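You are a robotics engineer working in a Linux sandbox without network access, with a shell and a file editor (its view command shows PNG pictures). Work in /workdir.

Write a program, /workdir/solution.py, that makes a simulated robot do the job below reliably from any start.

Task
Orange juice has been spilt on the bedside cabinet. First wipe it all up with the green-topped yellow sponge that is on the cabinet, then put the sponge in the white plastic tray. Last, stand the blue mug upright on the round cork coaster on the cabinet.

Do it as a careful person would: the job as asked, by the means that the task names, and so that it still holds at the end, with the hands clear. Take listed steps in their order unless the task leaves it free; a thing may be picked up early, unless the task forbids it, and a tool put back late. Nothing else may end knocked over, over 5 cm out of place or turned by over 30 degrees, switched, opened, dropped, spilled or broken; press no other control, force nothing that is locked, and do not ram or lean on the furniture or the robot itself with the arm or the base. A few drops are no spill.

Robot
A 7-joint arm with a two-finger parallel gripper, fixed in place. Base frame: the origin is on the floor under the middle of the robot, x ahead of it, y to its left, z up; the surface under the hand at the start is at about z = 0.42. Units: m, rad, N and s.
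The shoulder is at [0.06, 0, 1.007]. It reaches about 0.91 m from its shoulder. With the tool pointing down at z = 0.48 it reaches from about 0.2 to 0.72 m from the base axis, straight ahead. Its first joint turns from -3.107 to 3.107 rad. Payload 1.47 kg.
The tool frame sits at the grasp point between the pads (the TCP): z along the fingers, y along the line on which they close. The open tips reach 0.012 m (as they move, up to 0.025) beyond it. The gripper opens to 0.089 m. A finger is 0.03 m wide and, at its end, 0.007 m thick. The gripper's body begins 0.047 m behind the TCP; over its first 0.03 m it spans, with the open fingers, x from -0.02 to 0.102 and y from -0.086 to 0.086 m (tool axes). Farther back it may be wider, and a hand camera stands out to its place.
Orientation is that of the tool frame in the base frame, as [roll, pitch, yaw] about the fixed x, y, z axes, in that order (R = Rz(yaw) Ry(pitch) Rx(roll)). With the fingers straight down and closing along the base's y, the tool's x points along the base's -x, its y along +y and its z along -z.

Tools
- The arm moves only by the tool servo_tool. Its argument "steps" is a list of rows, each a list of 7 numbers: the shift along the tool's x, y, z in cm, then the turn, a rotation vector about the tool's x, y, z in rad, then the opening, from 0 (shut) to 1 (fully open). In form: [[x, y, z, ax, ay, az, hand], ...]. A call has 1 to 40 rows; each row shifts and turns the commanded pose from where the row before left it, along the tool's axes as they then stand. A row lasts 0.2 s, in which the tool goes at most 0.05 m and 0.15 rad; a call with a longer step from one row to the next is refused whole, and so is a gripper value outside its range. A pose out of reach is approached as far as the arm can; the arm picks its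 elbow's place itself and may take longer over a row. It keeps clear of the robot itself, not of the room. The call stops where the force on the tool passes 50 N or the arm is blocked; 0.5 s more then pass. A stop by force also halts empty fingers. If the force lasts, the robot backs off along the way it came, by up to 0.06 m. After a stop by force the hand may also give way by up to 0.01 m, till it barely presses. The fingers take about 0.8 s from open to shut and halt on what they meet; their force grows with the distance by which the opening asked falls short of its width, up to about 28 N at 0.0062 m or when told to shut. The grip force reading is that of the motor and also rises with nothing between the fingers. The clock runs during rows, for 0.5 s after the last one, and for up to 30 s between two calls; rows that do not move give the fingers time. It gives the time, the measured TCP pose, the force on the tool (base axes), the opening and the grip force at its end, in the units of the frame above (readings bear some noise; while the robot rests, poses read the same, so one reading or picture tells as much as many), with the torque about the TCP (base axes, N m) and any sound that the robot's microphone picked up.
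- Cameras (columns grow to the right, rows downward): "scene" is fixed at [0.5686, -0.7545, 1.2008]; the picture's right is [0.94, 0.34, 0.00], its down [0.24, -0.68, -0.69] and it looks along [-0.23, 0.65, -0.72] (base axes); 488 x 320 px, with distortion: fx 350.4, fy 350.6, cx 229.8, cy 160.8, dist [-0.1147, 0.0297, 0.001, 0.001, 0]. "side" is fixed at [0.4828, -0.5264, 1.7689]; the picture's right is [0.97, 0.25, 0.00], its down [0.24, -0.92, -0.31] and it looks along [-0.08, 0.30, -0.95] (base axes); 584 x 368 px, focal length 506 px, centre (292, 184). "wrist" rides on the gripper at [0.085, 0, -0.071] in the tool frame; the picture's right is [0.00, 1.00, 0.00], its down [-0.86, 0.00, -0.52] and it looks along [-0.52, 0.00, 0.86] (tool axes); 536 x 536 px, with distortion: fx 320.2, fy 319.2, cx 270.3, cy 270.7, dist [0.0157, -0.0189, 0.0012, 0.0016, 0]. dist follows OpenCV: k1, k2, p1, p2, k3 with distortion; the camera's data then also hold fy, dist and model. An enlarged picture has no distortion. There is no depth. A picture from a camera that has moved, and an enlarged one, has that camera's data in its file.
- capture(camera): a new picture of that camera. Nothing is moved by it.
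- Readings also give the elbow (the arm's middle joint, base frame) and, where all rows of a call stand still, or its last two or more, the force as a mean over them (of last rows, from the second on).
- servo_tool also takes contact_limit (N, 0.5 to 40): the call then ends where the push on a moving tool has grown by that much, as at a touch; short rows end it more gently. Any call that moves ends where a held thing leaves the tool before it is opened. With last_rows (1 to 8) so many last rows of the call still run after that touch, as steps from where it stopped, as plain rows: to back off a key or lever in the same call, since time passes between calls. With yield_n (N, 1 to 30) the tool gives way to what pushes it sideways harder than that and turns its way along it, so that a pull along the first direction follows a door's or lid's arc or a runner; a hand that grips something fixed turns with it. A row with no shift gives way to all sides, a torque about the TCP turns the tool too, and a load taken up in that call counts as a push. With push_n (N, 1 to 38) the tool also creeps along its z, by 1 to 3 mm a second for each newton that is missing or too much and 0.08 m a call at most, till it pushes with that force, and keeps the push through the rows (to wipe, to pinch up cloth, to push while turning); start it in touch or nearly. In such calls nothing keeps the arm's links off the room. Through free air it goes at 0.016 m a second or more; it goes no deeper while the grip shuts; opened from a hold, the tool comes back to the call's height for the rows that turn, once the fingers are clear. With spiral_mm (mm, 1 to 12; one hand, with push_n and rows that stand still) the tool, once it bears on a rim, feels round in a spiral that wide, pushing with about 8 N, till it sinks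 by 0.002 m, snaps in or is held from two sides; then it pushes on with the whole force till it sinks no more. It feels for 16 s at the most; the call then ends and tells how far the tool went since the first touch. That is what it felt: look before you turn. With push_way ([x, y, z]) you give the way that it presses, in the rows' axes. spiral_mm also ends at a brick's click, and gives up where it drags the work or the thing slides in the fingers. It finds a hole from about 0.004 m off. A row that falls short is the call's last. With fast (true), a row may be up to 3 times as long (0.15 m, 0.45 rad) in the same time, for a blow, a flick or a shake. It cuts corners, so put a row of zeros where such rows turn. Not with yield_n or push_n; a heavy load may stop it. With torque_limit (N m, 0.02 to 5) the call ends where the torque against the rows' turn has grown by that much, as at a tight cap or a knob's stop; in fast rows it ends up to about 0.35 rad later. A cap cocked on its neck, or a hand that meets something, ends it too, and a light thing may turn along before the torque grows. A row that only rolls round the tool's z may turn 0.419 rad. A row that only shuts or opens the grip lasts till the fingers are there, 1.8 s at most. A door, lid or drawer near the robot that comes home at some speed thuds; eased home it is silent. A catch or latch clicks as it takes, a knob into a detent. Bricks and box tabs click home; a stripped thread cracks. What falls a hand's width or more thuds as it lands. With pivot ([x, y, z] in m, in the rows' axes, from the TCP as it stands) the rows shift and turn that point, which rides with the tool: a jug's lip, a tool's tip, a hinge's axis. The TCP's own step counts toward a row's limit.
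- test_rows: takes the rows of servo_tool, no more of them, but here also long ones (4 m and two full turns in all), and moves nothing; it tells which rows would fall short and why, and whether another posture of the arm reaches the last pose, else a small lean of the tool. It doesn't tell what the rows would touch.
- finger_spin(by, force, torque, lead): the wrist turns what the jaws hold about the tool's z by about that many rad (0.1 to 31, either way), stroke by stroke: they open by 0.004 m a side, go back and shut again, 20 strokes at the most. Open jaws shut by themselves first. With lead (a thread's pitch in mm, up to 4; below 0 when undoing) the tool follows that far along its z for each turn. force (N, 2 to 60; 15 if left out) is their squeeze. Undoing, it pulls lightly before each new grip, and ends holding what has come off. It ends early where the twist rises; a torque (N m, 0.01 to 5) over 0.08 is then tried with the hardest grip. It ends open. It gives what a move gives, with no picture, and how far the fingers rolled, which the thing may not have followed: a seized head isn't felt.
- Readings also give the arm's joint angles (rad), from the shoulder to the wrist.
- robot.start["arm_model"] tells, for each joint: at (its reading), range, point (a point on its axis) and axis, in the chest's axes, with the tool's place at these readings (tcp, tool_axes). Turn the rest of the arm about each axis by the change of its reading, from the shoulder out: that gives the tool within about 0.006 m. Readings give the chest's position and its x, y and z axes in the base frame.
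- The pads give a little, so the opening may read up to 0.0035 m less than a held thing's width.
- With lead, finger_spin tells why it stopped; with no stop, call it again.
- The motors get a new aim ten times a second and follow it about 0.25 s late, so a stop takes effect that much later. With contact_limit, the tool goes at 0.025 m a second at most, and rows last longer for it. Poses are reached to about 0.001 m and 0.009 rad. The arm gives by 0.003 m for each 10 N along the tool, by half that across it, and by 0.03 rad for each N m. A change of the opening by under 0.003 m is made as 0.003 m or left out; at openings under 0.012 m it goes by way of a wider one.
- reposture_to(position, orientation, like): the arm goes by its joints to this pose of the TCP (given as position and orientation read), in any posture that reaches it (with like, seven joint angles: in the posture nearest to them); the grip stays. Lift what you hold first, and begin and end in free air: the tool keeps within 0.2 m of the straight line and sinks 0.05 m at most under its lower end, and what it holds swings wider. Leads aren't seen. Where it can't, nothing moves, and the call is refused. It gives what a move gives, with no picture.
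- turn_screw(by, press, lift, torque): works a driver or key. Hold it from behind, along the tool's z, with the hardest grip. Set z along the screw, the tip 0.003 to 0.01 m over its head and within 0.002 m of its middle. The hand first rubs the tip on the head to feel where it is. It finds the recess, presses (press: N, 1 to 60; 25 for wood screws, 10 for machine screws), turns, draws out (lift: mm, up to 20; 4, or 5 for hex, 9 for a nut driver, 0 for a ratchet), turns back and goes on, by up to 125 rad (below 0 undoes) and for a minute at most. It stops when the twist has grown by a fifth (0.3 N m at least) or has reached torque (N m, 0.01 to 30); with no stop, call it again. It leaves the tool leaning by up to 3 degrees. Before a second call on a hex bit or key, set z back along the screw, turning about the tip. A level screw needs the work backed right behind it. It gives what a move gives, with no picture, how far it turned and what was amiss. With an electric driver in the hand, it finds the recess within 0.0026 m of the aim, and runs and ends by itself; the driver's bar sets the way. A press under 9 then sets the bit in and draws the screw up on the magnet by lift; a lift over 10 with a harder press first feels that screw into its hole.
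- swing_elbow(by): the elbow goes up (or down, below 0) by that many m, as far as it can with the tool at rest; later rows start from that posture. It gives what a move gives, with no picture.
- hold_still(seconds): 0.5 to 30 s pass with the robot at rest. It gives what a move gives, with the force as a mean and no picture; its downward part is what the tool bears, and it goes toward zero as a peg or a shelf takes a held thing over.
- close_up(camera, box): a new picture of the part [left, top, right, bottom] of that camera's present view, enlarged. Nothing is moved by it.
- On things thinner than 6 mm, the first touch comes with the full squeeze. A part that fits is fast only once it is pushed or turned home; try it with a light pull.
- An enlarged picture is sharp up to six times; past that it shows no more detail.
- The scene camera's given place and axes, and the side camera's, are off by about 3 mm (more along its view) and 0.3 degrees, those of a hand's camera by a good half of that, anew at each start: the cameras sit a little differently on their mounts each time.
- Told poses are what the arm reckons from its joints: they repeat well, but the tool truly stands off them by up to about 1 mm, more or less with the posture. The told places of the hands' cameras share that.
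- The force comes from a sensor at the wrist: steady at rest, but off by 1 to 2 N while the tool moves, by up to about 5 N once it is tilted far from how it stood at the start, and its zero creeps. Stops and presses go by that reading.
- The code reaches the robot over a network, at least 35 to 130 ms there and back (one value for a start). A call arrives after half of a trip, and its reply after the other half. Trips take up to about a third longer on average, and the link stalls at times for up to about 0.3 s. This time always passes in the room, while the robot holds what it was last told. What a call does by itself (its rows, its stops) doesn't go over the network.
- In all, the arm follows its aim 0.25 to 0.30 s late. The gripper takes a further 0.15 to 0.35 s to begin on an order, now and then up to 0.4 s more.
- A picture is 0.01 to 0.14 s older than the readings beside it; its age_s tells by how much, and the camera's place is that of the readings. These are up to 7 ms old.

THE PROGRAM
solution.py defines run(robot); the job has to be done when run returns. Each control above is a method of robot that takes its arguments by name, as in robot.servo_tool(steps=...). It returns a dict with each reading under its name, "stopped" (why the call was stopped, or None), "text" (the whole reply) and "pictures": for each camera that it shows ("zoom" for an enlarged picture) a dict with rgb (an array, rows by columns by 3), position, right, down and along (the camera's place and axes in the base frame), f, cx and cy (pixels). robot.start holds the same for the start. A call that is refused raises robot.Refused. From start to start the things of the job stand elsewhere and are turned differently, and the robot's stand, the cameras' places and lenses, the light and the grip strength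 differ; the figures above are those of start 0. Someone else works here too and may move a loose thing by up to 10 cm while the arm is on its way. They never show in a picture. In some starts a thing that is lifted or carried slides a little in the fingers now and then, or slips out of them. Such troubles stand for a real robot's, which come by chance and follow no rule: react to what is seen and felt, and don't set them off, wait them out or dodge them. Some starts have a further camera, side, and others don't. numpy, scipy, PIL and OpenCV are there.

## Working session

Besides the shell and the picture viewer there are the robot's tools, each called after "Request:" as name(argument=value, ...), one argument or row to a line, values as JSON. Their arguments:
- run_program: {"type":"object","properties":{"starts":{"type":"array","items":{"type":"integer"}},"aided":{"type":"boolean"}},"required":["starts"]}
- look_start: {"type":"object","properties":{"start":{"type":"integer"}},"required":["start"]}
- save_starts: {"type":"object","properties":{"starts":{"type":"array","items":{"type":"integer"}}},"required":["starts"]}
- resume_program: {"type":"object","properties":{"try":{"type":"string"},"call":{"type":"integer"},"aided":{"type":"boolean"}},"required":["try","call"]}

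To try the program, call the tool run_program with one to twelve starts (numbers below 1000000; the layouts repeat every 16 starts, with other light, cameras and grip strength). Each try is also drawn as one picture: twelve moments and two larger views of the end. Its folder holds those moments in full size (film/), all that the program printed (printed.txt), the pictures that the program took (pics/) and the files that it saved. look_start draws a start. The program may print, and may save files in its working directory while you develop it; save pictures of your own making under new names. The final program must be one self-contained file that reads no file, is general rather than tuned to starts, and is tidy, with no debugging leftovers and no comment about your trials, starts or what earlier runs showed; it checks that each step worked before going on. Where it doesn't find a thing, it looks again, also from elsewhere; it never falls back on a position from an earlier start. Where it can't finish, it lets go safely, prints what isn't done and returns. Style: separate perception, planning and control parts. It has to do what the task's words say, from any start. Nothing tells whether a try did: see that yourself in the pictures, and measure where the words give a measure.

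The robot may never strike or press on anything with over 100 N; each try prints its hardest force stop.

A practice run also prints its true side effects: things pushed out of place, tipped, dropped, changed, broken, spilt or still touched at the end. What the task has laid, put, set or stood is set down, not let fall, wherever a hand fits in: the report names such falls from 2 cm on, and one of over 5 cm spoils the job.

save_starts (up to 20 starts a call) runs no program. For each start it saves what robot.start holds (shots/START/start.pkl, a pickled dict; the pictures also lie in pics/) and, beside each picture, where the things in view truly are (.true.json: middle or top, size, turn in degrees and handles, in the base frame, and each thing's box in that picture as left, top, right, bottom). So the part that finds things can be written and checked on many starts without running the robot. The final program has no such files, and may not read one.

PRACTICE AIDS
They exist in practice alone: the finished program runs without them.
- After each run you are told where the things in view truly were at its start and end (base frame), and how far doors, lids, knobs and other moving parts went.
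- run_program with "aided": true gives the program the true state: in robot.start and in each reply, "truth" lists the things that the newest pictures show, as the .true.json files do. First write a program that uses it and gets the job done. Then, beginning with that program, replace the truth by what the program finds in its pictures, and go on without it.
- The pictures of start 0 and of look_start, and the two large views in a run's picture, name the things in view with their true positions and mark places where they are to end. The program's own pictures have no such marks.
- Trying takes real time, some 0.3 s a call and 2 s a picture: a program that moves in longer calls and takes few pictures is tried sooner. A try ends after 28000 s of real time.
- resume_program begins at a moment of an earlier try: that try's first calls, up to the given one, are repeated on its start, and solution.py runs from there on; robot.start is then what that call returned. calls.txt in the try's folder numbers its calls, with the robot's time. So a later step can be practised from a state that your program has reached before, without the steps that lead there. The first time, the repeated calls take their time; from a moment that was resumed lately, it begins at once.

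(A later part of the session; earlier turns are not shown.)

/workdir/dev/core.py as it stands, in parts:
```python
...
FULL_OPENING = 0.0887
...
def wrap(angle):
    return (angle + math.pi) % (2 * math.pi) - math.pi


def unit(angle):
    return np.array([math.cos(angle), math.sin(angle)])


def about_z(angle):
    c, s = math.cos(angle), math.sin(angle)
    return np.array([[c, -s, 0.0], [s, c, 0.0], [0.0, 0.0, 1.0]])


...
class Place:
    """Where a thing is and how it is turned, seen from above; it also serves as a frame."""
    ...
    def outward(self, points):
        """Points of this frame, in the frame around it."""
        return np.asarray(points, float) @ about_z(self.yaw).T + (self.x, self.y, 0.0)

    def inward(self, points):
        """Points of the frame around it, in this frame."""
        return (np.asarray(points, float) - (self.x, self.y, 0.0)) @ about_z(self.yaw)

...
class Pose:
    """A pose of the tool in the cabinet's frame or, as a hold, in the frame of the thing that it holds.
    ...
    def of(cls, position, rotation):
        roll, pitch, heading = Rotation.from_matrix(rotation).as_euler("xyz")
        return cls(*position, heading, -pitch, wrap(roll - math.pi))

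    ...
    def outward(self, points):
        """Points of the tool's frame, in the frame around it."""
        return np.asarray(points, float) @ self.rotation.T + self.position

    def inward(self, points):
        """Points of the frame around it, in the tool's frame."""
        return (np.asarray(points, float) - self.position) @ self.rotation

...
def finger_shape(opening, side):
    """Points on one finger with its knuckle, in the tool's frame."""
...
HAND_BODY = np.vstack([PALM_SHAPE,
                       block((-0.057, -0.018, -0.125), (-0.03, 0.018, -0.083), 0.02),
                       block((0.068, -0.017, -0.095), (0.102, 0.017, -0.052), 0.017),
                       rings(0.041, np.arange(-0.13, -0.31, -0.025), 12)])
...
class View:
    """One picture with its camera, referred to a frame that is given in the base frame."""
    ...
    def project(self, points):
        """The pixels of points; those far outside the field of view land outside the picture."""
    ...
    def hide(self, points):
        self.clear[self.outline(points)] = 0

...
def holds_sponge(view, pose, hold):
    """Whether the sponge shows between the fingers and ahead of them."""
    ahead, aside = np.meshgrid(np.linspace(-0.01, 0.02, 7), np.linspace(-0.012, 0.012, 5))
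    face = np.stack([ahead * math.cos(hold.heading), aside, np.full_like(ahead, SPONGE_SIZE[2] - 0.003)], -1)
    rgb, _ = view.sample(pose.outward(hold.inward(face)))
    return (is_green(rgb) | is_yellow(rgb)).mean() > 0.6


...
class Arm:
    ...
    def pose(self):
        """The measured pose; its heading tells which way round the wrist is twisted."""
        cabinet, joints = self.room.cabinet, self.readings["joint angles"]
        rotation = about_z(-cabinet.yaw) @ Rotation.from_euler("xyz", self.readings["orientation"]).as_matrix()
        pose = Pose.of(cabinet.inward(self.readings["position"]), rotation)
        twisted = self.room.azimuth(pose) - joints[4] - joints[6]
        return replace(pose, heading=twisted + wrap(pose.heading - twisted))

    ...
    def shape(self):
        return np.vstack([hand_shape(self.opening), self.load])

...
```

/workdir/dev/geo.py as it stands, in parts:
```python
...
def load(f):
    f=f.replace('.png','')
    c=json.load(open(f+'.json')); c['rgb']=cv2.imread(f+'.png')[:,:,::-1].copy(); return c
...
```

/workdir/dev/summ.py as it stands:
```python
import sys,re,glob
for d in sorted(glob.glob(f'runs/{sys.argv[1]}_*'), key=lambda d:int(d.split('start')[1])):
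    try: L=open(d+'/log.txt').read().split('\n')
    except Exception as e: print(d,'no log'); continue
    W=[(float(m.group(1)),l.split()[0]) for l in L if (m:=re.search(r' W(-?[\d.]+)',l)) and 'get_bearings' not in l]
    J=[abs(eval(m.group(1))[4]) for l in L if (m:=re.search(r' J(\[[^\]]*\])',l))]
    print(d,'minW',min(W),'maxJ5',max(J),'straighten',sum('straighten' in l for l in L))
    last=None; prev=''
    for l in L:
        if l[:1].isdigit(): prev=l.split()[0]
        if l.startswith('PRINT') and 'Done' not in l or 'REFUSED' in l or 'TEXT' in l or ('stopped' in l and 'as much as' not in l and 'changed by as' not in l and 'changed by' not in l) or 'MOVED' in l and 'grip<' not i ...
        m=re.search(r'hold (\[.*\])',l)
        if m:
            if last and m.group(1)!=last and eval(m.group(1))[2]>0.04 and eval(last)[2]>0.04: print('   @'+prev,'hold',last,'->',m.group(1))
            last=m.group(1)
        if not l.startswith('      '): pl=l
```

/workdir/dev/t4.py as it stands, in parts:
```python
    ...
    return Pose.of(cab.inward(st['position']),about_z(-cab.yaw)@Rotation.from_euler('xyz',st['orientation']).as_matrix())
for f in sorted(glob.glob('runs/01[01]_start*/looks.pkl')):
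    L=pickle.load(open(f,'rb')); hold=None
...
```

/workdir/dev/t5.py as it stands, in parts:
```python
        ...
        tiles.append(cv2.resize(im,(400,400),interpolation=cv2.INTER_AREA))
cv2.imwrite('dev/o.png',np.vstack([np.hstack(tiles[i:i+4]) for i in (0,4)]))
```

Request:
run_program(
  starts=[7,8,9,10,11,12,13,14,15],
  aided=true,
)

```text
start 7: the program ran to its end; ended at 356 s after 196 calls; force stops 0; side effects: none; picture: runs/014_start7/film.png
truly, at the start (base frame, m): sponge middle [0.53, 0.1, 0.436]; white plastic tray middle [0.5, -0.09, 0.45], turned -90.0 degrees; mug middle [0.362, -0.408, 0.467], turned -164.0 degrees; coaster top [0.541, 0.218, 0.426], turned 86.0 degrees; room light switch middle [0.687, 0.0, 0.553], turned to 7.0 degrees (shut -7.0, open 7.0); sofa light switch middle [0.687, -0.026, 0.553], turned to 7.0 degrees (shut -7.0, open 7.0); bed light switch middle [0.687, -0.051, 0.553], turned to 7.0 degrees (shut -7.0, open 7.0); reading light switch middle [0.687, -0.077, 0.553], turned to -7.0 degrees (shut -7.0, open 7.0); fan switch middle [0.687, -0.102, 0.553], turned to -7.0 degrees (shut -7.0, open 7.0); telephone line plug middle [0.686, -0.134, 0.523], turned -90.0 degrees; checked cloth middle [0.506, -0.096, 0.429], its own corners [[0.418, 0.008, 0.427], [0.409, -0.011, 0.429], [0.461, 0.008, 0.426], [0.453, 0.014, 0.432]], 26% lying open; coaster middle [0.541, 0.218, 0.423], turned 86.0 degrees
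truly, at the end (base frame, m): sponge middle [0.498, -0.079, 0.444]; white plastic tray middle [0.5, -0.09, 0.45], turned -90.0 degrees; mug middle [0.362, -0.408, 0.467], turned -164.0 degrees; coaster top [0.541, 0.218, 0.426], turned 86.0 degrees; coiled handset cord middle [0.464, -0.297, 0.43]; telephone handset middle [0.588, -0.313, 0.466], turned -88.0 degrees; telephone middle [0.592, -0.356, 0.443], turned -88.0 degrees; telephone line cord middle [0.655, -0.217, 0.435]; checked cloth middle [0.507, -0.097, 0.429], its own corners [[0.418, 0.008, 0.427], [0.41, -0.011, 0.428], [0.463, 0.007, 0.426], [0.454, 0.014, 0.43]], 26% lying open; fan switch middle [0.687, -0.102, 0.553], turned to -7.0 degrees (shut -7.0, open 7.0)
truly, parts that move: room light switch turns from -7 (shut) to 7 (open) degrees: 7 at the start, 7 to 7 on the way, 7 at the end; sofa light switch turns from -7 (shut) to 7 (open) degrees: 7 at the start, 7 to 7 on the way, 7 at the end; bed light switch turns from -7 (shut) to 7 (open) degrees: 7 at the start, 7 to 7 on the way, 7 at the end; reading light switch turns from -7 (shut) to 7 (open) degrees: -7 at the start, -7 to -7 on the way, -7 at the end; fan switch turns from -7 (shut) to 7 (open) degrees: -7 at the start, -7 to -7 on the way, -7 at the end; upper bedside drawer slides from 0 (shut) to 260 (open) mm: 0 at the start, 0 to 0 on the way, 0 at the end; lower bedside drawer slides from 0 (shut) to 260 (open) mm: 0 at the start, 0 to 0 on the way, 0 at the end; nine key slides from 0 (shut) to 2 (open) mm: -0 at the start, -0 to -0 on the way, -0 at the end
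Setback: the sponge is not in the hand
Setback: the sponge is not in the hand
Setback: the sponge is not in the hand
Setback: the mug is not where it was
Setback: the mug is not where it was
Setback: the mug is not where it was
Setback: the mug is not where it was
Setback: the mug is not where it was
Setback: the mug is not where it was
Setback: the mug is not where it was
Setback: the mug is not where it was
Not done: standing the mug on the coaster

start 8: the program ran to its end; ended at 280 s after 148 calls; force stops 0; side effects: sponge was dropped, not set down; sponge was let fall 9 cm into its place; picture: runs/014_start8/film.png
truly, at the start (base frame, m): sponge middle [0.581, 0.119, 0.436]; white plastic tray middle [0.5, -0.09, 0.45], turned -90.0 degrees; mug middle [0.396, -0.408, 0.467], turned 167.0 degrees; coaster top [0.562, 0.236, 0.426], turned -89.0 degrees; coaster middle [0.562, 0.236, 0.423], turned -89.0 degrees; room light switch middle [0.687, 0.0, 0.553], turned to 7.0 degrees (shut -7.0, open 7.0); sofa light switch middle [0.687, -0.026, 0.553], turned to 7.0 degrees (shut -7.0, open 7.0); bed light switch middle [0.687, -0.051, 0.553], turned to 7.0 degrees (shut -7.0, open 7.0); reading light switch middle [0.687, -0.077, 0.553], turned to -7.0 degrees (shut -7.0, open 7.0); fan switch middle [0.687, -0.102, 0.553], turned to -7.0 degrees (shut -7.0, open 7.0); checked cloth middle [0.506, -0.096, 0.429], its own corners [[0.418, 0.008, 0.427], [0.409, -0.011, 0.429], [0.461, 0.008, 0.426], [0.453, 0.014, 0.432]], 26% lying open
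truly, at the end (base frame, m): sponge middle [0.495, -0.094, 0.444]; white plastic tray middle [0.5, -0.09, 0.45], turned -90.0 degrees; mug middle [0.546, 0.241, 0.473], turned 150.0 degrees; coaster top [0.563, 0.236, 0.426], turned -89.0 degrees; room light switch middle [0.687, 0.0, 0.553], turned to 7.0 degrees (shut -7.0, open 7.0); coaster middle [0.563, 0.236, 0.423], turned -89.0 degrees; sofa light switch middle [0.687, -0.026, 0.553], turned to 7.0 degrees (shut -7.0, open 7.0); bed light switch middle [0.687, -0.051, 0.553], turned to 7.0 degrees (shut -7.0, open 7.0); reading light switch middle [0.687, -0.077, 0.553], turned to -7.0 degrees (shut -7.0, open 7.0); fan switch middle [0.687, -0.102, 0.553], turned to -7.0 degrees (shut -7.0, open 7.0); checked cloth middle [0.507, -0.095, 0.428], its own corners [[0.417, 0.009, 0.427], [0.408, -0.01, 0.428], [0.462, 0.009, 0.425], [0.455, 0.014, 0.434]], 26% lying open
truly, parts that move: room light switch turns from -7 (shut) to 7 (open) degrees: 7 at the start, 7 to 7 on the way, 7 at the end; sofa light switch turns from -7 (shut) to 7 (open) degrees: 7 at the start, 7 to 7 on the way, 7 at the end; bed light switch turns from -7 (shut) to 7 (open) degrees: 7 at the start, 7 to 7 on the way, 7 at the end; reading light switch turns from -7 (shut) to 7 (open) degrees: -7 at the start, -7 to -7 on the way, -7 at the end; fan switch turns from -7 (shut) to 7 (open) degrees: -7 at the start, -7 to -7 on the way, -7 at the end; nine key slides from 0 (shut) to 2 (open) mm: -0 at the start, -0 to -0 on the way, -0 at the end; six key slides from 0 (shut) to 2 (open) mm: -0 at the start, -0 to -0 on the way, -0 at the end; seven key slides from 0 (shut) to 2 (open) mm: -0 at the start, -0 to -0 on the way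, -0 at the end
Setback: the sponge is not in the hand
Setback: the sponge is not in the hand
Setback: the mug does not stand on the coaster
Done: the juice is wiped up, the sponge is in the tray and the mug stands on the coaster.

start 9: the program ran to its end; ended at 244 s after 116 calls; force stops 0; side effects: none; picture: runs/014_start9/film.png
truly, at the start (base frame, m): sponge middle [0.43, 0.1, 0.436]; white plastic tray middle [0.4, -0.09, 0.45], turned -90.0 degrees; mug middle [0.27, -0.398, 0.467], turned -90.0 degrees; coaster top [0.545, 0.11, 0.426], turned -1.0 degrees; coaster middle [0.545, 0.11, 0.423], turned -1.0 degrees; room light switch middle [0.587, 0.0, 0.553], turned to 7.0 degrees (shut -7.0, open 7.0); sofa light switch middle [0.587, -0.026, 0.553], turned to 7.0 degrees (shut -7.0, open 7.0); bed light switch middle [0.587, -0.051, 0.553], turned to 7.0 degrees (shut -7.0, open 7.0)
truly, at the end (base frame, m): sponge middle [0.4, -0.094, 0.444]; white plastic tray middle [0.4, -0.09, 0.45], turned -90.0 degrees; mug middle [0.535, 0.128, 0.473], turned 108.0 degrees; coaster top [0.545, 0.11, 0.426], turned -1.0 degrees; room light switch middle [0.587, 0.0, 0.553], turned to 7.0 degrees (shut -7.0, open 7.0); sofa light switch middle [0.587, -0.026, 0.553], turned to 7.0 degrees (shut -7.0, open 7.0); bed light switch middle [0.587, -0.051, 0.553], turned to 7.0 degrees (shut -7.0, open 7.0); reading light switch middle [0.587, -0.077, 0.553], turned to -7.0 degrees (shut -7.0, open 7.0); fan switch middle [0.587, -0.102, 0.553], turned to -7.0 degrees (shut -7.0, open 7.0); coaster middle [0.545, 0.11, 0.423], turned -1.0 degrees; telephone line plug middle [0.586, -0.134, 0.523], turned -90.0 degrees; checked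 cloth middle [0.407, -0.096, 0.428], its own corners [[0.317, 0.009, 0.427], [0.309, -0.011, 0.428], [0.361, 0.008, 0.425], [0.353, 0.014, 0.432]], 26% lying open; telephone line cord middle [0.555, -0.217, 0.435]
truly, parts that move: room light switch turns from -7 (shut) to 7 (open) degrees: 7 at the start, 7 to 7 on the way, 7 at the end; sofa light switch turns from -7 (shut) to 7 (open) degrees: 7 at the start, 7 to 7 on the way, 7 at the end; bed light switch turns from -7 (shut) to 7 (open) degrees: 7 at the start, 7 to 7 on the way, 7 at the end; reading light switch turns from -7 (shut) to 7 (open) degrees: -7 at the start, -7 to -7 on the way, -7 at the end; fan switch turns from -7 (shut) to 7 (open) degrees: -7 at the start, -7 to -7 on the way, -7 at the end; lower bedside drawer slides from 0 (shut) to 260 (open) mm: 0 at the start, 0 to 0 on the way, 0 at the end; redial key slides from 0 (shut) to 2 (open) mm: -0 at the start, -0 to -0 on the way, -0 at the end; mute key slides from 0 (shut) to 2 (open) mm: -0 at the start, -0 to -0 on the way, -0 at the end
Setback: the sponge is not in the hand
Setback: the sponge is not where it was
Setback: the sponge is not where it was
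Done: the juice is wiped up, the sponge is in the tray and the mug stands on the coaster.

start 10: the program ran to its end; ended at 520 s after 307 calls; force stops 0; side effects: none; picture: runs/014_start10/film.png
truly, at the start (base frame, m): sponge middle [0.528, 0.099, 0.436]; white plastic tray middle [0.45, -0.09, 0.45], turned -90.0 degrees; mug middle [0.309, -0.424, 0.467], turned -1.0 degrees; coaster top [0.509, 0.209, 0.426], turned 0.0 degrees; coaster middle [0.509, 0.209, 0.423], turned 0.0 degrees
truly, at the end (base frame, m): sponge middle [0.449, -0.09, 0.444]; white plastic tray middle [0.45, -0.09, 0.45], turned -90.0 degrees; mug middle [0.528, 0.192, 0.473], turned -49.0 degrees; coaster top [0.511, 0.211, 0.426], turned 0.0 degrees; room light switch middle [0.637, 0.0, 0.553], turned to 7.0 degrees (shut -7.0, open 7.0); sofa light switch middle [0.637, -0.026, 0.553], turned to 7.0 degrees (shut -7.0, open 7.0); coaster middle [0.511, 0.211, 0.423], turned 0.0 degrees; bed light switch middle [0.637, -0.051, 0.553], turned to 7.0 degrees (shut -7.0, open 7.0); reading light switch middle [0.637, -0.077, 0.553], turned to -7.0 degrees (shut -7.0, open 7.0); fan switch middle [0.637, -0.102, 0.553], turned to -7.0 degrees (shut -7.0, open 7.0); telephone line plug middle [0.636, -0.134, 0.523], turned -90.0 degrees; checked cloth middle [0.456, -0.096, 0.429], its own corners [[0.368, 0.008, 0.427], [0.359, -0.011, 0.428], [0.411, 0.008, 0.426], [0.403, 0.014, 0.432]], 26% lying open
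truly, parts that move: room light switch turns from -7 (shut) to 7 (open) degrees: 7 at the start, 7 to 7 on the way, 7 at the end; sofa light switch turns from -7 (shut) to 7 (open) degrees: 7 at the start, 7 to 7 on the way, 7 at the end; bed light switch turns from -7 (shut) to 7 (open) degrees: 7 at the start, 7 to 7 on the way, 7 at the end; reading light switch turns from -7 (shut) to 7 (open) degrees: -7 at the start, -7 to -7 on the way, -7 at the end; fan switch turns from -7 (shut) to 7 (open) degrees: -7 at the start, -7 to -7 on the way, -7 at the end; seven key slides from 0 (shut) to 2 (open) mm: -0 at the start, -0 to -0 on the way, -0 at the end; four key slides from 0 (shut) to 2 (open) mm: -0 at the start, -0 to -0 on the way, -0 at the end; star key slides from 0 (shut) to 2 (open) mm: -0 at the start, -0 to -0 on the way, -0 at the end
Setback: the mug does not stand on the coaster
Setback: the mug does not stand on the coaster
Setback: the mug does not stand on the coaster
Setback: the mug does not stand on the coaster
Setback: the mug does not stand on the coaster
Setback: the mug does not stand on the coaster
Setback: the mug does not stand on the coaster
Setback: the mug does not stand on the coaster
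Not done: standing the mug on the coaster

start 11: the program ran to its end; ended at 169 s after 79 calls; force stops 0; side effects: none; picture: runs/014_start11/film.png
truly, at the start (base frame, m): sponge middle [0.48, 0.1, 0.436]; white plastic tray middle [0.45, -0.09, 0.45], turned -90.0 degrees; mug middle [0.385, -0.4, 0.467], turned -85.0 degrees; coaster top [0.593, 0.194, 0.426], turned 11.0 degrees; fan switch middle [0.637, -0.102, 0.553], turned to -7.0 degrees (shut -7.0, open 7.0); reading light switch middle [0.637, -0.077, 0.553], turned to -7.0 degrees (shut -7.0, open 7.0); bed light switch middle [0.637, -0.051, 0.553], turned to 7.0 degrees (shut -7.0, open 7.0); telephone line plug middle [0.636, -0.134, 0.523], turned -90.0 degrees; sofa light switch middle [0.637, -0.026, 0.553], turned to 7.0 degrees (shut -7.0, open 7.0); room light switch middle [0.637, 0.0, 0.553], turned to 7.0 degrees (shut -7.0, open 7.0); checked cloth middle [0.456, -0.096, 0.429], its own corners [[0.368, 0.008, 0.427], [0.359, -0.011, 0.429], [0.411, 0.008, 0.426], [0.403, 0.014, 0.432]], 26% lying open; telephone handset middle [0.538, -0.313, 0.466], turned -88.0 degrees; telephone line cord middle [0.605, -0.217, 0.435]; coiled handset cord middle [0.414, -0.297, 0.43]; one key middle [0.52, -0.361, 0.455], slid to -0.0 (shut 0.0, open 0.002); four key middle [0.504, -0.362, 0.453], slid to -0.0 (shut 0.0, open 0.002)
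truly, at the end (base frame, m): sponge middle [0.45, -0.078, 0.444]; white plastic tray middle [0.45, -0.09, 0.45], turned -90.0 degrees; mug middle [0.581, 0.212, 0.473], turned 115.0 degrees; coaster top [0.593, 0.194, 0.426], turned 11.0 degrees; room light switch middle [0.637, 0.0, 0.553], turned to 7.0 degrees (shut -7.0, open 7.0); sofa light switch middle [0.637, -0.026, 0.553], turned to 7.0 degrees (shut -7.0, open 7.0); coaster middle [0.593, 0.194, 0.423], turned 11.0 degrees; bed light switch middle [0.637, -0.051, 0.553], turned to 7.0 degrees (shut -7.0, open 7.0); reading light switch middle [0.637, -0.077, 0.553], turned to -7.0 degrees (shut -7.0, open 7.0); fan switch middle [0.637, -0.102, 0.553], turned to -7.0 degrees (shut -7.0, open 7.0); checked cloth middle [0.456, -0.096, 0.429], its own corners [[0.368, 0.008, 0.427], [0.359, -0.011, 0.428], [0.411, 0.008, 0.426], [0.403, 0.014, 0.432]], 26% lying open
truly, parts that move: fan switch turns from -7 (shut) to 7 (open) degrees: -7 at the start, -7 to -7 on the way, -7 at the end; reading light switch turns from -7 (shut) to 7 (open) degrees: -7 at the start, -7 to -7 on the way, -7 at the end; bed light switch turns from -7 (shut) to 7 (open) degrees: 7 at the start, 7 to 7 on the way, 7 at the end; sofa light switch turns from -7 (shut) to 7 (open) degrees: 7 at the start, 7 to 7 on the way, 7 at the end; room light switch turns from -7 (shut) to 7 (open) degrees: 7 at the start, 7 to 7 on the way, 7 at the end; one key slides from 0 (shut) to 2 (open) mm: -0 at the start, -0 to -0 on the way, -0 at the end; four key slides from 0 (shut) to 2 (open) mm: -0 at the start, -0 to -0 on the way, -0 at the end; upper bedside drawer slides from 0 (shut) to 260 (open) mm: 0 at the start, 0 to 0 on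 the way, 0 at the end
Done: the juice is wiped up, the sponge is in the tray and the mug stands on the coaster.

start 12: the program ran to its end; ended at 523 s after 239 calls; force stops 0; side effects: mug tipped; mug was dropped, not set down; mug was let fall 9 cm into its place; picture: runs/014_start12/film.png
truly, at the start (base frame, m): sponge middle [0.505, 0.148, 0.436]; white plastic tray middle [0.5, -0.09, 0.45], turned -90.0 degrees; mug middle [0.355, -0.411, 0.467], turned 176.0 degrees; coaster top [0.63, 0.195, 0.426], turned 128.0 degrees; coiled handset cord middle [0.464, -0.297, 0.43]; star key middle [0.523, -0.363, 0.45], slid to -0.0 (shut 0.0, open 0.002); checked cloth middle [0.506, -0.096, 0.429], its own corners [[0.418, 0.008, 0.427], [0.409, -0.011, 0.429], [0.461, 0.008, 0.426], [0.453, 0.014, 0.432]], 26% lying open; seven key middle [0.539, -0.362, 0.451], slid to -0.0 (shut 0.0, open 0.002); zero key middle [0.524, -0.381, 0.45], slid to -0.0 (shut 0.0, open 0.002); telephone handset middle [0.588, -0.313, 0.466], turned -88.0 degrees; eight key middle [0.539, -0.38, 0.451], slid to -0.0 (shut 0.0, open 0.002); four key middle [0.554, -0.362, 0.453], slid to -0.0 (shut 0.0, open 0.002); hash key middle [0.524, -0.398, 0.45], slid to -0.0 (shut 0.0, open 0.002); five key middle [0.555, -0.38, 0.453], slid to -0.0 (shut 0.0, open 0.002); nine key middle [0.54, -0.398, 0.451], slid to -0.0 (shut 0.0, open 0.002); one key middle [0.57, -0.361, 0.455], slid to -0.0 (shut 0.0, open 0.002)
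truly, at the end (base frame, m): sponge middle [0.495, -0.088, 0.444]; white plastic tray middle [0.5, -0.09, 0.45], turned -90.0 degrees; mug middle [0.369, -0.353, 0.451], turned 137.0 degrees; coaster top [0.63, 0.195, 0.426], turned 128.0 degrees; coaster middle [0.63, 0.195, 0.423], turned 128.0 degrees; room light switch middle [0.687, 0.0, 0.553], turned to 7.0 degrees (shut -7.0, open 7.0); sofa light switch middle [0.687, -0.026, 0.553], turned to 7.0 degrees (shut -7.0, open 7.0); bed light switch middle [0.687, -0.051, 0.553], turned to 7.0 degrees (shut -7.0, open 7.0); checked cloth middle [0.506, -0.096, 0.429], its own corners [[0.418, 0.009, 0.427], [0.408, -0.011, 0.428], [0.461, 0.008, 0.426], [0.453, 0.014, 0.432]], 26% lying open; reading light switch middle [0.687, -0.077, 0.553], turned to -7.0 degrees (shut -7.0, open 7.0)
truly, parts that move: star key slides from 0 (shut) to 2 (open) mm: -0 at the start, -0 to -0 on the way, -0 at the end; seven key slides from 0 (shut) to 2 (open) mm: -0 at the start, -0 to -0 on the way, -0 at the end; zero key slides from 0 (shut) to 2 (open) mm: -0 at the start, -0 to -0 on the way, -0 at the end; eight key slides from 0 (shut) to 2 (open) mm: -0 at the start, -0 to -0 on the way, -0 at the end; four key slides from 0 (shut) to 2 (open) mm: -0 at the start, -0 to -0 on the way, -0 at the end; hash key slides from 0 (shut) to 2 (open) mm: -0 at the start, -0 to -0 on the way, -0 at the end; five key slides from 0 (shut) to 2 (open) mm: -0 at the start, -0 to -0 on the way, -0 at the end; nine key slides from 0 (shut) to 2 (open) mm: -0 at the start, -0 to -0 on the way, -0 at the end
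Setback: the arm stopped in row 9: the held thing left the tool; the commanded pose is now the measured one
Setback: the mug is nowhere to be seen
Setback: the mug is nowhere to be seen
Setback: the mug is nowhere to be seen
Setback: the mug is nowhere to be seen
Setback: the mug is nowhere to be seen
Setback: the mug is nowhere to be seen
Setback: the mug is nowhere to be seen
Not done: standing the mug on the coaster

start 13: the program ran to its end; ended at 178 s after 85 calls; force stops 0; side effects: none; picture: runs/014_start13/film.png
truly, at the start (base frame, m): sponge middle [0.536, 0.103, 0.436]; white plastic tray middle [0.45, -0.09, 0.45], turned -90.0 degrees; mug middle [0.323, -0.398, 0.467], turned 102.0 degrees; coaster top [0.586, 0.226, 0.426], turned 180.0 degrees; fan switch middle [0.637, -0.102, 0.553], turned to -7.0 degrees (shut -7.0, open 7.0); reading light switch middle [0.637, -0.077, 0.553], turned to -7.0 degrees (shut -7.0, open 7.0); bed light switch middle [0.637, -0.051, 0.553], turned to 7.0 degrees (shut -7.0, open 7.0); sofa light switch middle [0.637, -0.026, 0.553], turned to 7.0 degrees (shut -7.0, open 7.0); room light switch middle [0.637, 0.0, 0.553], turned to 7.0 degrees (shut -7.0, open 7.0); telephone line plug middle [0.636, -0.134, 0.523], turned -90.0 degrees; checked cloth middle [0.456, -0.096, 0.429], its own corners [[0.368, 0.008, 0.427], [0.359, -0.011, 0.429], [0.411, 0.008, 0.426], [0.403, 0.014, 0.432]], 26% lying open; telephone handset middle [0.538, -0.313, 0.466], turned -88.0 degrees; telephone line cord middle [0.605, -0.217, 0.435]; coiled handset cord middle [0.414, -0.297, 0.43]; seven key middle [0.489, -0.362, 0.451], slid to -0.0 (shut 0.0, open 0.002); four key middle [0.504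, -0.362, 0.453], slid to -0.0 (shut 0.0, open 0.002)
truly, at the end (base frame, m): sponge middle [0.449, -0.103, 0.444]; white plastic tray middle [0.45, -0.09, 0.45], turned -90.0 degrees; mug middle [0.59, 0.211, 0.473], turned -64.0 degrees; coaster top [0.586, 0.226, 0.426], turned 180.0 degrees; coaster middle [0.586, 0.226, 0.423], turned 180.0 degrees; room light switch middle [0.637, 0.0, 0.553], turned to 7.0 degrees (shut -7.0, open 7.0); sofa light switch middle [0.637, -0.026, 0.553], turned to 7.0 degrees (shut -7.0, open 7.0); bed light switch middle [0.637, -0.051, 0.553], turned to 7.0 degrees (shut -7.0, open 7.0); reading light switch middle [0.637, -0.077, 0.553], turned to -7.0 degrees (shut -7.0, open 7.0); fan switch middle [0.637, -0.102, 0.553], turned to -7.0 degrees (shut -7.0, open 7.0); checked cloth middle [0.456, -0.096, 0.428], its own corners [[0.367, 0.009, 0.427], [0.358, -0.011, 0.428], [0.411, 0.008, 0.426], [0.403, 0.014, 0.432]], 26% lying open
truly, parts that move: fan switch turns from -7 (shut) to 7 (open) degrees: -7 at the start, -7 to -7 on the way, -7 at the end; reading light switch turns from -7 (shut) to 7 (open) degrees: -7 at the start, -7 to -7 on the way, -7 at the end; bed light switch turns from -7 (shut) to 7 (open) degrees: 7 at the start, 7 to 7 on the way, 7 at the end; sofa light switch turns from -7 (shut) to 7 (open) degrees: 7 at the start, 7 to 7 on the way, 7 at the end; room light switch turns from -7 (shut) to 7 (open) degrees: 7 at the start, 7 to 7 on the way, 7 at the end; seven key slides from 0 (shut) to 2 (open) mm: -0 at the start, -0 to -0 on the way, -0 at the end; four key slides from 0 (shut) to 2 (open) mm: -0 at the start, -0 to -0 on the way, -0 at the end; star key slides from 0 (shut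) to 2 (open) mm: -0 at the start, -0 to -0 on the way, -0 at the end
Done: the juice is wiped up, the sponge is in the tray and the mug stands on the coaster.

start 14: the program ran to its end; ended at 343 s after 141 calls; force stops 0; side effects: sponge was dropped, not set down; sponge was let fall 7 cm into its place; picture: runs/014_start14/film.png
truly, at the start (base frame, m): sponge middle [0.48, 0.1, 0.436]; white plastic tray middle [0.45, -0.09, 0.45], turned -90.0 degrees; mug middle [0.32, -0.398, 0.467], turned -90.0 degrees; coaster top [0.482, 0.234, 0.426], turned -38.0 degrees; fan switch middle [0.637, -0.102, 0.553], turned to -7.0 degrees (shut -7.0, open 7.0); reading light switch middle [0.637, -0.077, 0.553], turned to -7.0 degrees (shut -7.0, open 7.0); bed light switch middle [0.637, -0.051, 0.553], turned to 7.0 degrees (shut -7.0, open 7.0); checked cloth middle [0.456, -0.096, 0.429], its own corners [[0.368, 0.008, 0.427], [0.359, -0.011, 0.429], [0.411, 0.008, 0.426], [0.403, 0.014, 0.432]], 26% lying open; sofa light switch middle [0.637, -0.026, 0.553], turned to 7.0 degrees (shut -7.0, open 7.0); telephone line plug middle [0.636, -0.134, 0.523], turned -90.0 degrees; room light switch middle [0.637, 0.0, 0.553], turned to 7.0 degrees (shut -7.0, open 7.0); coiled handset cord middle [0.414, -0.297, 0.43]; telephone handset middle [0.538, -0.313, 0.466], turned -88.0 degrees; telephone line cord middle [0.605, -0.217, 0.435]; star key middle [0.473, -0.363, 0.45], slid to -0.0 (shut 0.0, open 0.002); seven key middle [0.489, -0.362, 0.451], slid to -0.0 (shut 0.0, open 0.002)
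truly, at the end (base frame, m): sponge middle [0.327, 0.145, 0.436]; white plastic tray middle [0.45, -0.09, 0.45], turned -90.0 degrees; mug middle [0.32, -0.398, 0.467], turned -90.0 degrees; coaster top [0.482, 0.234, 0.426], turned -38.0 degrees; coaster middle [0.482, 0.234, 0.423], turned -38.0 degrees; checked cloth middle [0.456, -0.096, 0.429], its own corners [[0.368, 0.008, 0.427], [0.359, -0.011, 0.429], [0.411, 0.008, 0.426], [0.403, 0.014, 0.432]], 26% lying open; upper bedside drawer middle [0.416, 0.015, 0.285], slid to 0.0 (shut 0.0, open 0.26); room light switch middle [0.637, 0.0, 0.553], turned to 7.0 degrees (shut -7.0, open 7.0); sofa light switch middle [0.637, -0.026, 0.553], turned to 7.0 degrees (shut -7.0, open 7.0); bed light switch middle [0.637, -0.051, 0.553], turned to 7.0 degrees (shut -7.0, open 7.0); reading light switch middle [0.637, -0.077, 0.553], turned to -7.0 degrees (shut -7.0, open 7.0); fan switch middle [0.637, -0.102, 0.553], turned to -7.0 degrees (shut -7.0, open 7.0)
truly, parts that move: fan switch turns from -7 (shut) to 7 (open) degrees: -7 at the start, -7 to -7 on the way, -7 at the end; reading light switch turns from -7 (shut) to 7 (open) degrees: -7 at the start, -7 to -7 on the way, -7 at the end; bed light switch turns from -7 (shut) to 7 (open) degrees: 7 at the start, 7 to 7 on the way, 7 at the end; sofa light switch turns from -7 (shut) to 7 (open) degrees: 7 at the start, 7 to 7 on the way, 7 at the end; room light switch turns from -7 (shut) to 7 (open) degrees: 7 at the start, 7 to 7 on the way, 7 at the end; star key slides from 0 (shut) to 2 (open) mm: -0 at the start, -0 to -0 on the way, -0 at the end; seven key slides from 0 (shut) to 2 (open) mm: -0 at the start, -0 to -0 on the way, -0 at the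 end; upper bedside drawer slides from 0 (shut) to 260 (open) mm: 0 at the start, 0 to 0 on the way, 0 at the end
Setback: the sponge is not in the hand
Setback: the sponge is not in the hand
Setback: a part of the spill is out of sight
Setback: the sponge is not in the hand
Setback: the sponge is not in the hand
Setback: the sponge is not in the hand
Setback: the sponge is not in the hand
Setback: the sponge is not where it was
Not done: wiping up the juice; putting the sponge in the tray; standing the mug on the coaster

start 15: the program ran to its end; ended at 521 s after 254 calls; force stops 0; side effects: sponge was dropped, not set down; sponge was let fall 9 cm into its place; picture: runs/014_start15/film.png
truly, at the start (base frame, m): sponge middle [0.467, 0.093, 0.436]; white plastic tray middle [0.45, -0.09, 0.45], turned -90.0 degrees; mug middle [0.346, -0.396, 0.467], turned 17.0 degrees; coaster top [0.475, 0.206, 0.426], turned 166.0 degrees; sofa light switch middle [0.637, -0.026, 0.553], turned to 7.0 degrees (shut -7.0, open 7.0); room light switch middle [0.637, 0.0, 0.553], turned to 7.0 degrees (shut -7.0, open 7.0); bed light switch middle [0.637, -0.051, 0.553], turned to 7.0 degrees (shut -7.0, open 7.0); reading light switch middle [0.637, -0.077, 0.553], turned to -7.0 degrees (shut -7.0, open 7.0); fan switch middle [0.637, -0.102, 0.553], turned to -7.0 degrees (shut -7.0, open 7.0); telephone line plug middle [0.636, -0.134, 0.523], turned -90.0 degrees; checked cloth middle [0.456, -0.096, 0.429], its own corners [[0.368, 0.008, 0.427], [0.359, -0.011, 0.429], [0.411, 0.008, 0.426], [0.403, 0.014, 0.432]], 26% lying open; coaster middle [0.475, 0.206, 0.423], turned 166.0 degrees; telephone line cord middle [0.605, -0.217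, 0.435]; telephone handset middle [0.538, -0.313, 0.466], turned -88.0 degrees; coiled handset cord middle [0.414, -0.297, 0.43]; upper bedside drawer middle [0.416, 0.015, 0.285], slid to 0.0 (shut 0.0, open 0.26)
truly, at the end (base frame, m): sponge middle [0.443, -0.084, 0.444]; white plastic tray middle [0.45, -0.09, 0.45], turned -90.0 degrees; mug middle [0.488, 0.214, 0.473], turned 10.0 degrees; coaster top [0.475, 0.206, 0.426], turned 166.0 degrees; coaster middle [0.475, 0.206, 0.423], turned 166.0 degrees; room light switch middle [0.637, 0.0, 0.553], turned to 7.0 degrees (shut -7.0, open 7.0); sofa light switch middle [0.637, -0.026, 0.553], turned to 7.0 degrees (shut -7.0, open 7.0); bed light switch middle [0.637, -0.051, 0.553], turned to 7.0 degrees (shut -7.0, open 7.0); reading light switch middle [0.637, -0.077, 0.553], turned to -7.0 degrees (shut -7.0, open 7.0); fan switch middle [0.637, -0.102, 0.553], turned to -7.0 degrees (shut -7.0, open 7.0); checked cloth middle [0.457, -0.092, 0.428], its own corners [[0.366, 0.013, 0.428], [0.359, -0.005, 0.428], [0.412, 0.012, 0.426], [0.404, 0.015, 0.434]], 26% lying open
truly, parts that move: sofa light switch turns from -7 (shut) to 7 (open) degrees: 7 at the start, 7 to 7 on the way, 7 at the end; room light switch turns from -7 (shut) to 7 (open) degrees: 7 at the start, 7 to 7 on the way, 7 at the end; bed light switch turns from -7 (shut) to 7 (open) degrees: 7 at the start, 7 to 7 on the way, 7 at the end; reading light switch turns from -7 (shut) to 7 (open) degrees: -7 at the start, -7 to -7 on the way, -7 at the end; fan switch turns from -7 (shut) to 7 (open) degrees: -7 at the start, -7 to -7 on the way, -7 at the end; upper bedside drawer slides from 0 (shut) to 260 (open) mm: 0 at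 the start, 0 to 0 on the way, 0 at the end; lower bedside drawer slides from 0 (shut) to 260 (open) mm: 0 at the start, 0 to 0 on the way, 0 at the end; hash key slides from 0 (shut) to 2 (open) mm: -0 at the start, -0 to -0 on the way, -0 at the end
Setback: the sponge is not in the hand
Setback: the sponge is not in the hand
Setback: the sponge is not in the hand
Setback: the sponge is not in the hand
Setback: the sponge is not in the hand
Setback: the sponge is not in the hand
Setback: the sponge is not in the hand
Setback: the sponge is not in the hand
Setback: the sponge is not in the hand
Setback: the mug did not come down on its place
Done: the juice is wiped up, the sponge is in the tray and the mug stands on the coaster.
```

```bash
cd /workdir && python3 dev/summ.py 014 | uniq -f1 | cut -c1-170; grep -n -B14 -A8 "held thing left" runs/014_start12/log.txt | cut -c1-210 | head -40
```

```text
runs/014_start7 minW (0.071, '47') maxJ5 0.6 straighten 3
   @25 PRINT Setback: the sponge is not in the hand
   @124 PRINT Setback: the mug is not where it was
   @196 PRINT Not done: standing the mug on the coaster
runs/014_start8 minW (0.038, '96') maxJ5 0.5 straighten 2
   @23 PRINT Setback: the sponge is not in the hand
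   @53 TEXT time: 131.5 | position: [0.5047, -0.0827, 0.5599] | orientation: [3.141, 0.0, 0.0] | ft_force: [-0.3, -0.1, 0.1] | mean force: [-0.68, 0.04, 0.09] | torque: [
   @53 MOVED sponge [0.023, 0.001, 0.444] None tilt None
   @53 PRINT Setback: the sponge is not in the hand
   @115 PRINT Setback: the mug does not stand on the coaster
   @127 hold [0.0, 0.0, 0.062, 2.88, -0.1, 0.0] -> [0.0, 0.0, 0.062, 2.793, -0.1, 0.0]
   @129 hold [0.0, 0.0, 0.062, 2.793, -0.1, 0.0] -> [-0.003, 0.001, 0.066, 2.793, -0.13, 0.0]
runs/014_start9 minW (0.01, '24') maxJ5 0.6 straighten 3
   @24 PRINT Setback: the sponge is not in the hand
   @34 PRINT Setback: the sponge is not where it was
runs/014_start10 minW (0.033, '33') maxJ5 1.1 straighten 5
   @78 hold [0.0, 0.0, 0.07, 0.0, -0.4, 0.0] -> [0.004, 0.0, 0.073, 0.0, -0.357, 0.0]
   @83 PRINT Setback: the mug does not stand on the coaster
   @95 hold [0.004, 0.0, 0.073, 0.0, -0.357, 0.0] -> [0.0, 0.0, 0.06, 0.0, 0.0, 0.0]
   @115 PRINT Setback: the mug does not stand on the coaster
   @129 hold [0.0, 0.0, 0.06, 0.0, 0.0, 0.0] -> [0.004, 0.0, 0.061, 0.0, 0.052, 0.0]
   @142 hold [0.004, 0.0, 0.061, 0.0, 0.052, 0.0] -> [0.003, 0.0, 0.064, 0.0, -0.017, 0.0]
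   @147 PRINT Setback: the mug does not stand on the coaster
   @159 hold [0.003, 0.0, 0.064, 0.0, -0.017, 0.0] -> [0.0, 0.0, 0.06, 0.0, 0.0, 0.0]
   @179 PRINT Setback: the mug does not stand on the coaster
   @193 hold [0.0, 0.0, 0.06, 0.0, 0.0, 0.0] -> [0.005, 0.0, 0.061, 0.0, 0.047, 0.0]
   @203 hold [0.005, 0.0, 0.061, 0.0, 0.047, 0.0] -> [0.001, 0.0, 0.064, 0.0, 0.025, 0.0]
   @211 PRINT Setback: the mug does not stand on the coaster
   @223 hold [0.001, 0.0, 0.064, 0.0, 0.025, 0.0] -> [0.0, 0.0, 0.06, 0.0, 0.0, 0.0]
   @228 hold [0.0, 0.0, 0.06, 0.0, 0.0, 0.0] -> [-0.001, 0.0, 0.101, 0.0, 0.027, 0.0]
   @231 hold [-0.001, 0.0, 0.101, 0.0, 0.027, 0.0] -> [0.001, 0.0, 0.106, 0.0, 0.01, 0.0]
   @243 PRINT Setback: the mug does not stand on the coaster
   @255 hold [0.001, 0.0, 0.106, 0.0, 0.01, 0.0] -> [0.0, 0.0, 0.06, 0.0, 0.0, 0.0]
   @257 hold [0.0, 0.0, 0.06, 0.0, 0.0, 0.0] -> [0.004, 0.0, 0.063, 0.0, 0.005, 0.0]
   @275 PRINT Setback: the mug does not stand on the coaster
   @287 hold [0.004, 0.0, 0.063, 0.0, 0.005, 0.0] -> [0.0, 0.0, 0.06, 0.0, 0.0, 0.0]
   @289 hold [0.0, 0.0, 0.06, 0.0, 0.0, 0.0] -> [0.004, 0.0, 0.061, 0.0, 0.055, 0.0]
   @307 PRINT Setback: the mug does not stand on the coaster
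   @307 PRINT Not done: standing the mug on the coaster
runs/014_start11 minW (0.033, '30') maxJ5 0.7 straighten 1
   @69 hold [0.0, 0.0, 0.065, 0.873, -0.2, 0.0] -> [0.005, 0.006, 0.069, 0.873, -0.233, 0.0]
runs/014_start12 minW (0.04, '64') maxJ5 1.1 straighten 17
   @69 69 t166 move<travel<hover n26 [0.000 -0.198 0.590 h51 l-0.20] o0.0000 g19 F[0.3, 0.5, 0.1] J[-0.2, 1.0, -0.3, 1.9, 0.0, 0.4, -1.3] W0.178 stopped in row 9: the hel
   @69 MOVED coiled handset cord [-0.032, -0.216, 0.43] None tilt None
   @69 PRINT Setback: the arm stopped in row 9: the held thing left the tool; the commanded pose is now the measured one
   @95 PRINT Setback: the mug is nowhere to be seen
   @239 PRINT Not done: standing the mug on the coaster
runs/014_start13 minW (0.031, '32') maxJ5 0.8 straighten 3
runs/014_start14 minW (0.014, '68') maxJ5 1.0 straighten 6
   @25 PRINT Setback: the sponge is not in the hand
   @84 PRINT Setback: a part of the spill is out of sight
   @89 PRINT Setback: the sponge is not in the hand
   @140 PRINT Setback: the sponge is not where it was
   @141 PRINT Not done: wiping up the juice; putting the sponge in the tray; standing the mug on the coaster
runs/014_start15 minW (0.025, '122') maxJ5 0.8 straighten 6
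   @25 PRINT Setback: the sponge is not in the hand
   @105 TEXT time: 222.9 | position: [0.306, 0.139, 0.5351] | orientation: [3.134, -0.002, 0.162] | ft_force: [0.0, 0.2, 0.0] | mean force: [0.0, 0.32, -0.09] | torque: [
   @105 MOVED sponge [-0.132, 0.221, 0.436] None tilt None
   @105 PRINT Setback: the sponge is not in the hand
   @178 TEXT time: 388.3 | position: [0.4433, -0.0852, 0.5599] | orientation: [3.14, -0.004, 0.031] | ft_force: [-0.1, 0.6, 0.1] | mean force: [-0.01, 0.51, -0.02] | torq
   @178 MOVED sponge [0.015, -0.007, 0.444] None tilt None
   @178 PRINT Setback: the sponge is not in the hand
   @229 hold [0.0, 0.0, 0.062, 0.0, -0.1, 0.0] -> [0.002, 0.0, 0.068, 0.0, -0.087, 0.0]
   @232 hold [0.002, 0.0, 0.068, 0.0, -0.087, 0.0] -> [-0.005, -0.0, 0.061, 0.0, -0.065, 0.0]
   @232 PRINT Setback: the mug did not come down on its place
   @233 hold [-0.005, -0.0, 0.061, 0.0, -0.065, 0.0] -> [0.001, 0.0, 0.066, 0.0, -0.087, 0.0]
   @237 hold [0.001, 0.0, 0.066, 0.0, -0.087, 0.0] -> [-0.003, -0.0, 0.061, 0.0, -0.048, 0.0]
   @238 hold [-0.003, -0.0, 0.061, 0.0, -0.048, 0.0] -> [0.002, 0.0, 0.067, 0.0, -0.087, 0.0]
74-56 t141 move<travel<look_at n9 [-0.040 -0.100 0.709 h105 l-0.00] o0.0888 g0 F[0.2, 0.0, 0.2] J[-0.5, 0.4, 0.1, 2.4, -0.1, 0.3, -2.2] W0.258 
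75-57 t143 move<travel<look_at n9 [-0.121 -0.239 0.710 h105 l-0.00] o0.0888 g0 F[0.3, 0.0, 0.2] J[-0.9, 0.4, 0.1, 2.3, -0.1, 0.4, -2.6] W0.231 
76-58 look<look_at<search wrist 
77-59 t148 move<travel<close_in n16 [-0.040 -0.260 0.710 h36 l-0.21] o0.0888 g0 F[0.6, 0.2, 0.2] J[-0.3, 0.7, -0.3, 2.0, 0.0, 0.6, -1.2] W0.198 
78-60 t151 move<travel<close_in n11 [-0.124 -0.335 0.574 h36 l-0.20] o0.0888 g0 F[0.4, 0.1, 0.3] J[-0.6, 1.0, -0.3, 1.9, 0.1, 0.3, -1.4] W0.125 
79-61 look<close_in<take_mug wrist 
80-62 t154 feel<close_in<take_mug n10 [-0.126 -0.333 0.540 h36 l-0.20] o0.0888 g0 F[0.5, 0.2, 0.2] J[-0.6, 1.1, -0.2, 1.8, 0.1, 0.3, -1.4] W0.093 
81-63 look<close_in<take_mug wrist 
82-64 t158 feel<close_in<take_mug n15 [-0.127 -0.334 0.485 h36 l-0.20] o0.0888 g0 F[0.4, 0.4, 0.1] J[-0.6, 1.3, -0.2, 1.7, 0.1, 0.2, -1.4] W0.040 
83-65 t160 grip<take_mug<stand_mug n3 [-0.126 -0.334 0.486 h36 l-0.20] o0.0788 g28 F[2.7, -0.4, 2.8] J[-0.6, 1.3, -0.2, 1.7, 0.1, 0.2, -1.4] W0.042 
84-66 look<take_mug<stand_mug wrist hold [0.0, 0.0, 0.065, -2.443, -0.2, 0.0]
85-67 t163 move<take_mug<stand_mug n9 [-0.127 -0.334 0.589 h36 l-0.20] o0.0788 g28 F[0.5, 0.0, -3.0] J[-0.6, 1.0, -0.3, 1.9, 0.1, 0.3, -1.5] W0.139 
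86-      truth mug [-0.143, -0.332, 0.571] 176.0 tilt 1
87-68 look<take_mug<stand_mug wrist hold [0.0, 0.0, 0.065, -2.443, -0.2, 0.0]
88:69 t166 move<travel<hover n26 [0.000 -0.198 0.590 h51 l-0.20] o0.0000 g19 F[0.3, 0.5, 0.1] J[-0.2, 1.0, -0.3, 1.9, 0.0, 0.4, -1.3] W0.178 stopped in row 9: the held thing left the tool; the commanded pose is
89-      truth mug [-0.127, -0.276, 0.451] 137.0 tilt 89
90-      MOVED coiled handset cord [-0.032, -0.216, 0.43] None tilt None
91:PRINT Setback: the arm stopped in row 9: the held thing left the tool; the commanded pose is now the measured one
92-70 look<recover<_run_code wrist hold [0.0, 0.0, 0.065, -2.443, -0.2, 0.0]
93-71 t169 grip<release<check_hold n3 [0.001 -0.198 0.590 h51 l-0.20] o0.0888 g0 F[0.5, 0.2, 0.3] J[-0.2, 1.0, -0.3, 1.9, 0.0, 0.4, -1.3] W0.178 
94-72 look<stand_mug<_run_code scene 
95-73 t171 move<travel<look_at n6 [0.000 -0.198 0.709 h51 l-0.20] o0.0888 g0 F[0.5, 0.3, 0.1] J[-0.2, 0.6, -0.3, 2.0, -0.0, 0.6, -1.3] W0.180 
96-74 t173 move<travel<look_at n8 [-0.118 -0.266 0.711 h51 l-0.00] o0.0888 g0 F[0.4, 0.2, 0.1] J[-0.7, 0.5, -0.1, 2.2, 0.2, 0.4, -1.8] W0.238 
97-75 look<look_at<search wrist 
98-76 t178 move<travel<look_at n17 [-0.039 0.100 0.711 h90 l0.00] o0.0888 g0 F[0.3, 0.0, 0.4] J[-0.0, 0.4, 0.1, 2.5, -0.1, 0.3, -1.5] W0.269 
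99-77 t180 move<travel<look_at n9 [-0.001 0.270 0.709 h90 l-0.00] o0.0888 g0 F[0.3, 0.1, 0.3] J[0.4, 0.5, 0.1, 2.2, -0.1, 0.4, -1.1] W0.199 
```

```bash
cd /workdir && cat > dev/lk.py <<'EOF'
import sys,glob,pickle; sys.path.insert(0,'dev')
from geo import *; from core import *
def poseof(st,cab):
    return Pose.of(cab.inward(st['position']),about_z(-cab.yaw)@Rotation.from_euler('xyz',st['orientation']).as_matrix())
class Look:
    def __init__(s,run,rec):
        s.run=run; s.n,s.who,p,s.truth,s.st,c=rec[:6]; s.hold=Pose(*rec[6]) if len(rec)>6 and rec[6] else None
        s.cab=Place(*c); s.cam=list(p)[0]; s.pic=p[s.cam]; s.pose=poseof(s.st,s.cab)
    @property
    def view(s):
        v=View(s.pic,s.cab); op=min(s.st['opening'],FULL_OPENING)
        for side in (-1,1): v.hide(s.pose.outward(finger_shape(op, side) * (1.3, 1.0, 1.0) + (0, 0, 0.003)))
        if s.cam!='wrist': v.hide(s.pose.outward(HAND_BODY))
        return v
    def thing(s,name):
        c=[t for t in s.truth or [] if t['name']==name]
        return ([t for t in c if 'centre' in t] or c or [None])[0]
    def true(s,name):
        t=s.thing(name)
        if t is None: return None
        c=np.array(t.get('centre') or t.get('top')); yaw=np.radians(t.get('yaw') or 0)
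        if name=='mug': c=c-0.019*np.array([*unit(yaw),0])
        p=s.cab.inward(c); return Place(p[0],p[1],wrap(yaw-s.cab.yaw)),p[2]
    def img(s,g=0.7): return (255*(np.asarray(s.pic['rgb'])/255)**g).astype(np.uint8)[:,:,::-1].copy()
def looks(pat):
    for d in sorted(glob.glob(f'runs/{pat}')):
        if os.path.exists(d+'/looks.pkl'):
            for rec in pickle.load(open(d+'/looks.pkl','rb')): yield Look(d[5:],rec)
def dots(im,v,P,col=(0,0,255),r=2):
    for u in v.project(P): cv2.circle(im,(int(u[0]),int(u[1])),r,col,-1)
    return im
def sheet(items,cols=4,w=400,out='dev/o.png'):
    T=[]
    for name,im in items:
        s=w/max(im.shape[:2]); im=cv2.resize(im,None,fx=s,fy=s,interpolation=cv2.INTER_AREA); c=np.zeros((w,w,3),np.uint8); c[:im.shape[0],:im.shape[1]]=im[:w,:w]
        cv2.putText(c,name,(4,16),0,0.5,(0,255,255),1); T.append(c)
    while len(T)%cols: T.append(np.zeros((w,w,3),np.uint8))
    cv2.imwrite(out,np.vstack([np.hstack(T[i:i+cols]) for i in range(0,len(T),cols)]))
EOF
python3 - <<'EOF'
import sys; sys.path.insert(0,'dev')
from lk import *
it=[];seen={}
for L in looks('014_*'):
    if L.hold and L.hold.z<0.04 and L.cam=='wrist' and not holds_sponge(L.view,L.pose,L.hold):
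        seen[L.run]=seen.get(L.run,0)+1
        if seen[L.run]<=2: it.append((f'{L.run} {L.n}',L.img(1.0)))
sheet(it[:8],4,330)
EOF
```

```text
(no output)
```

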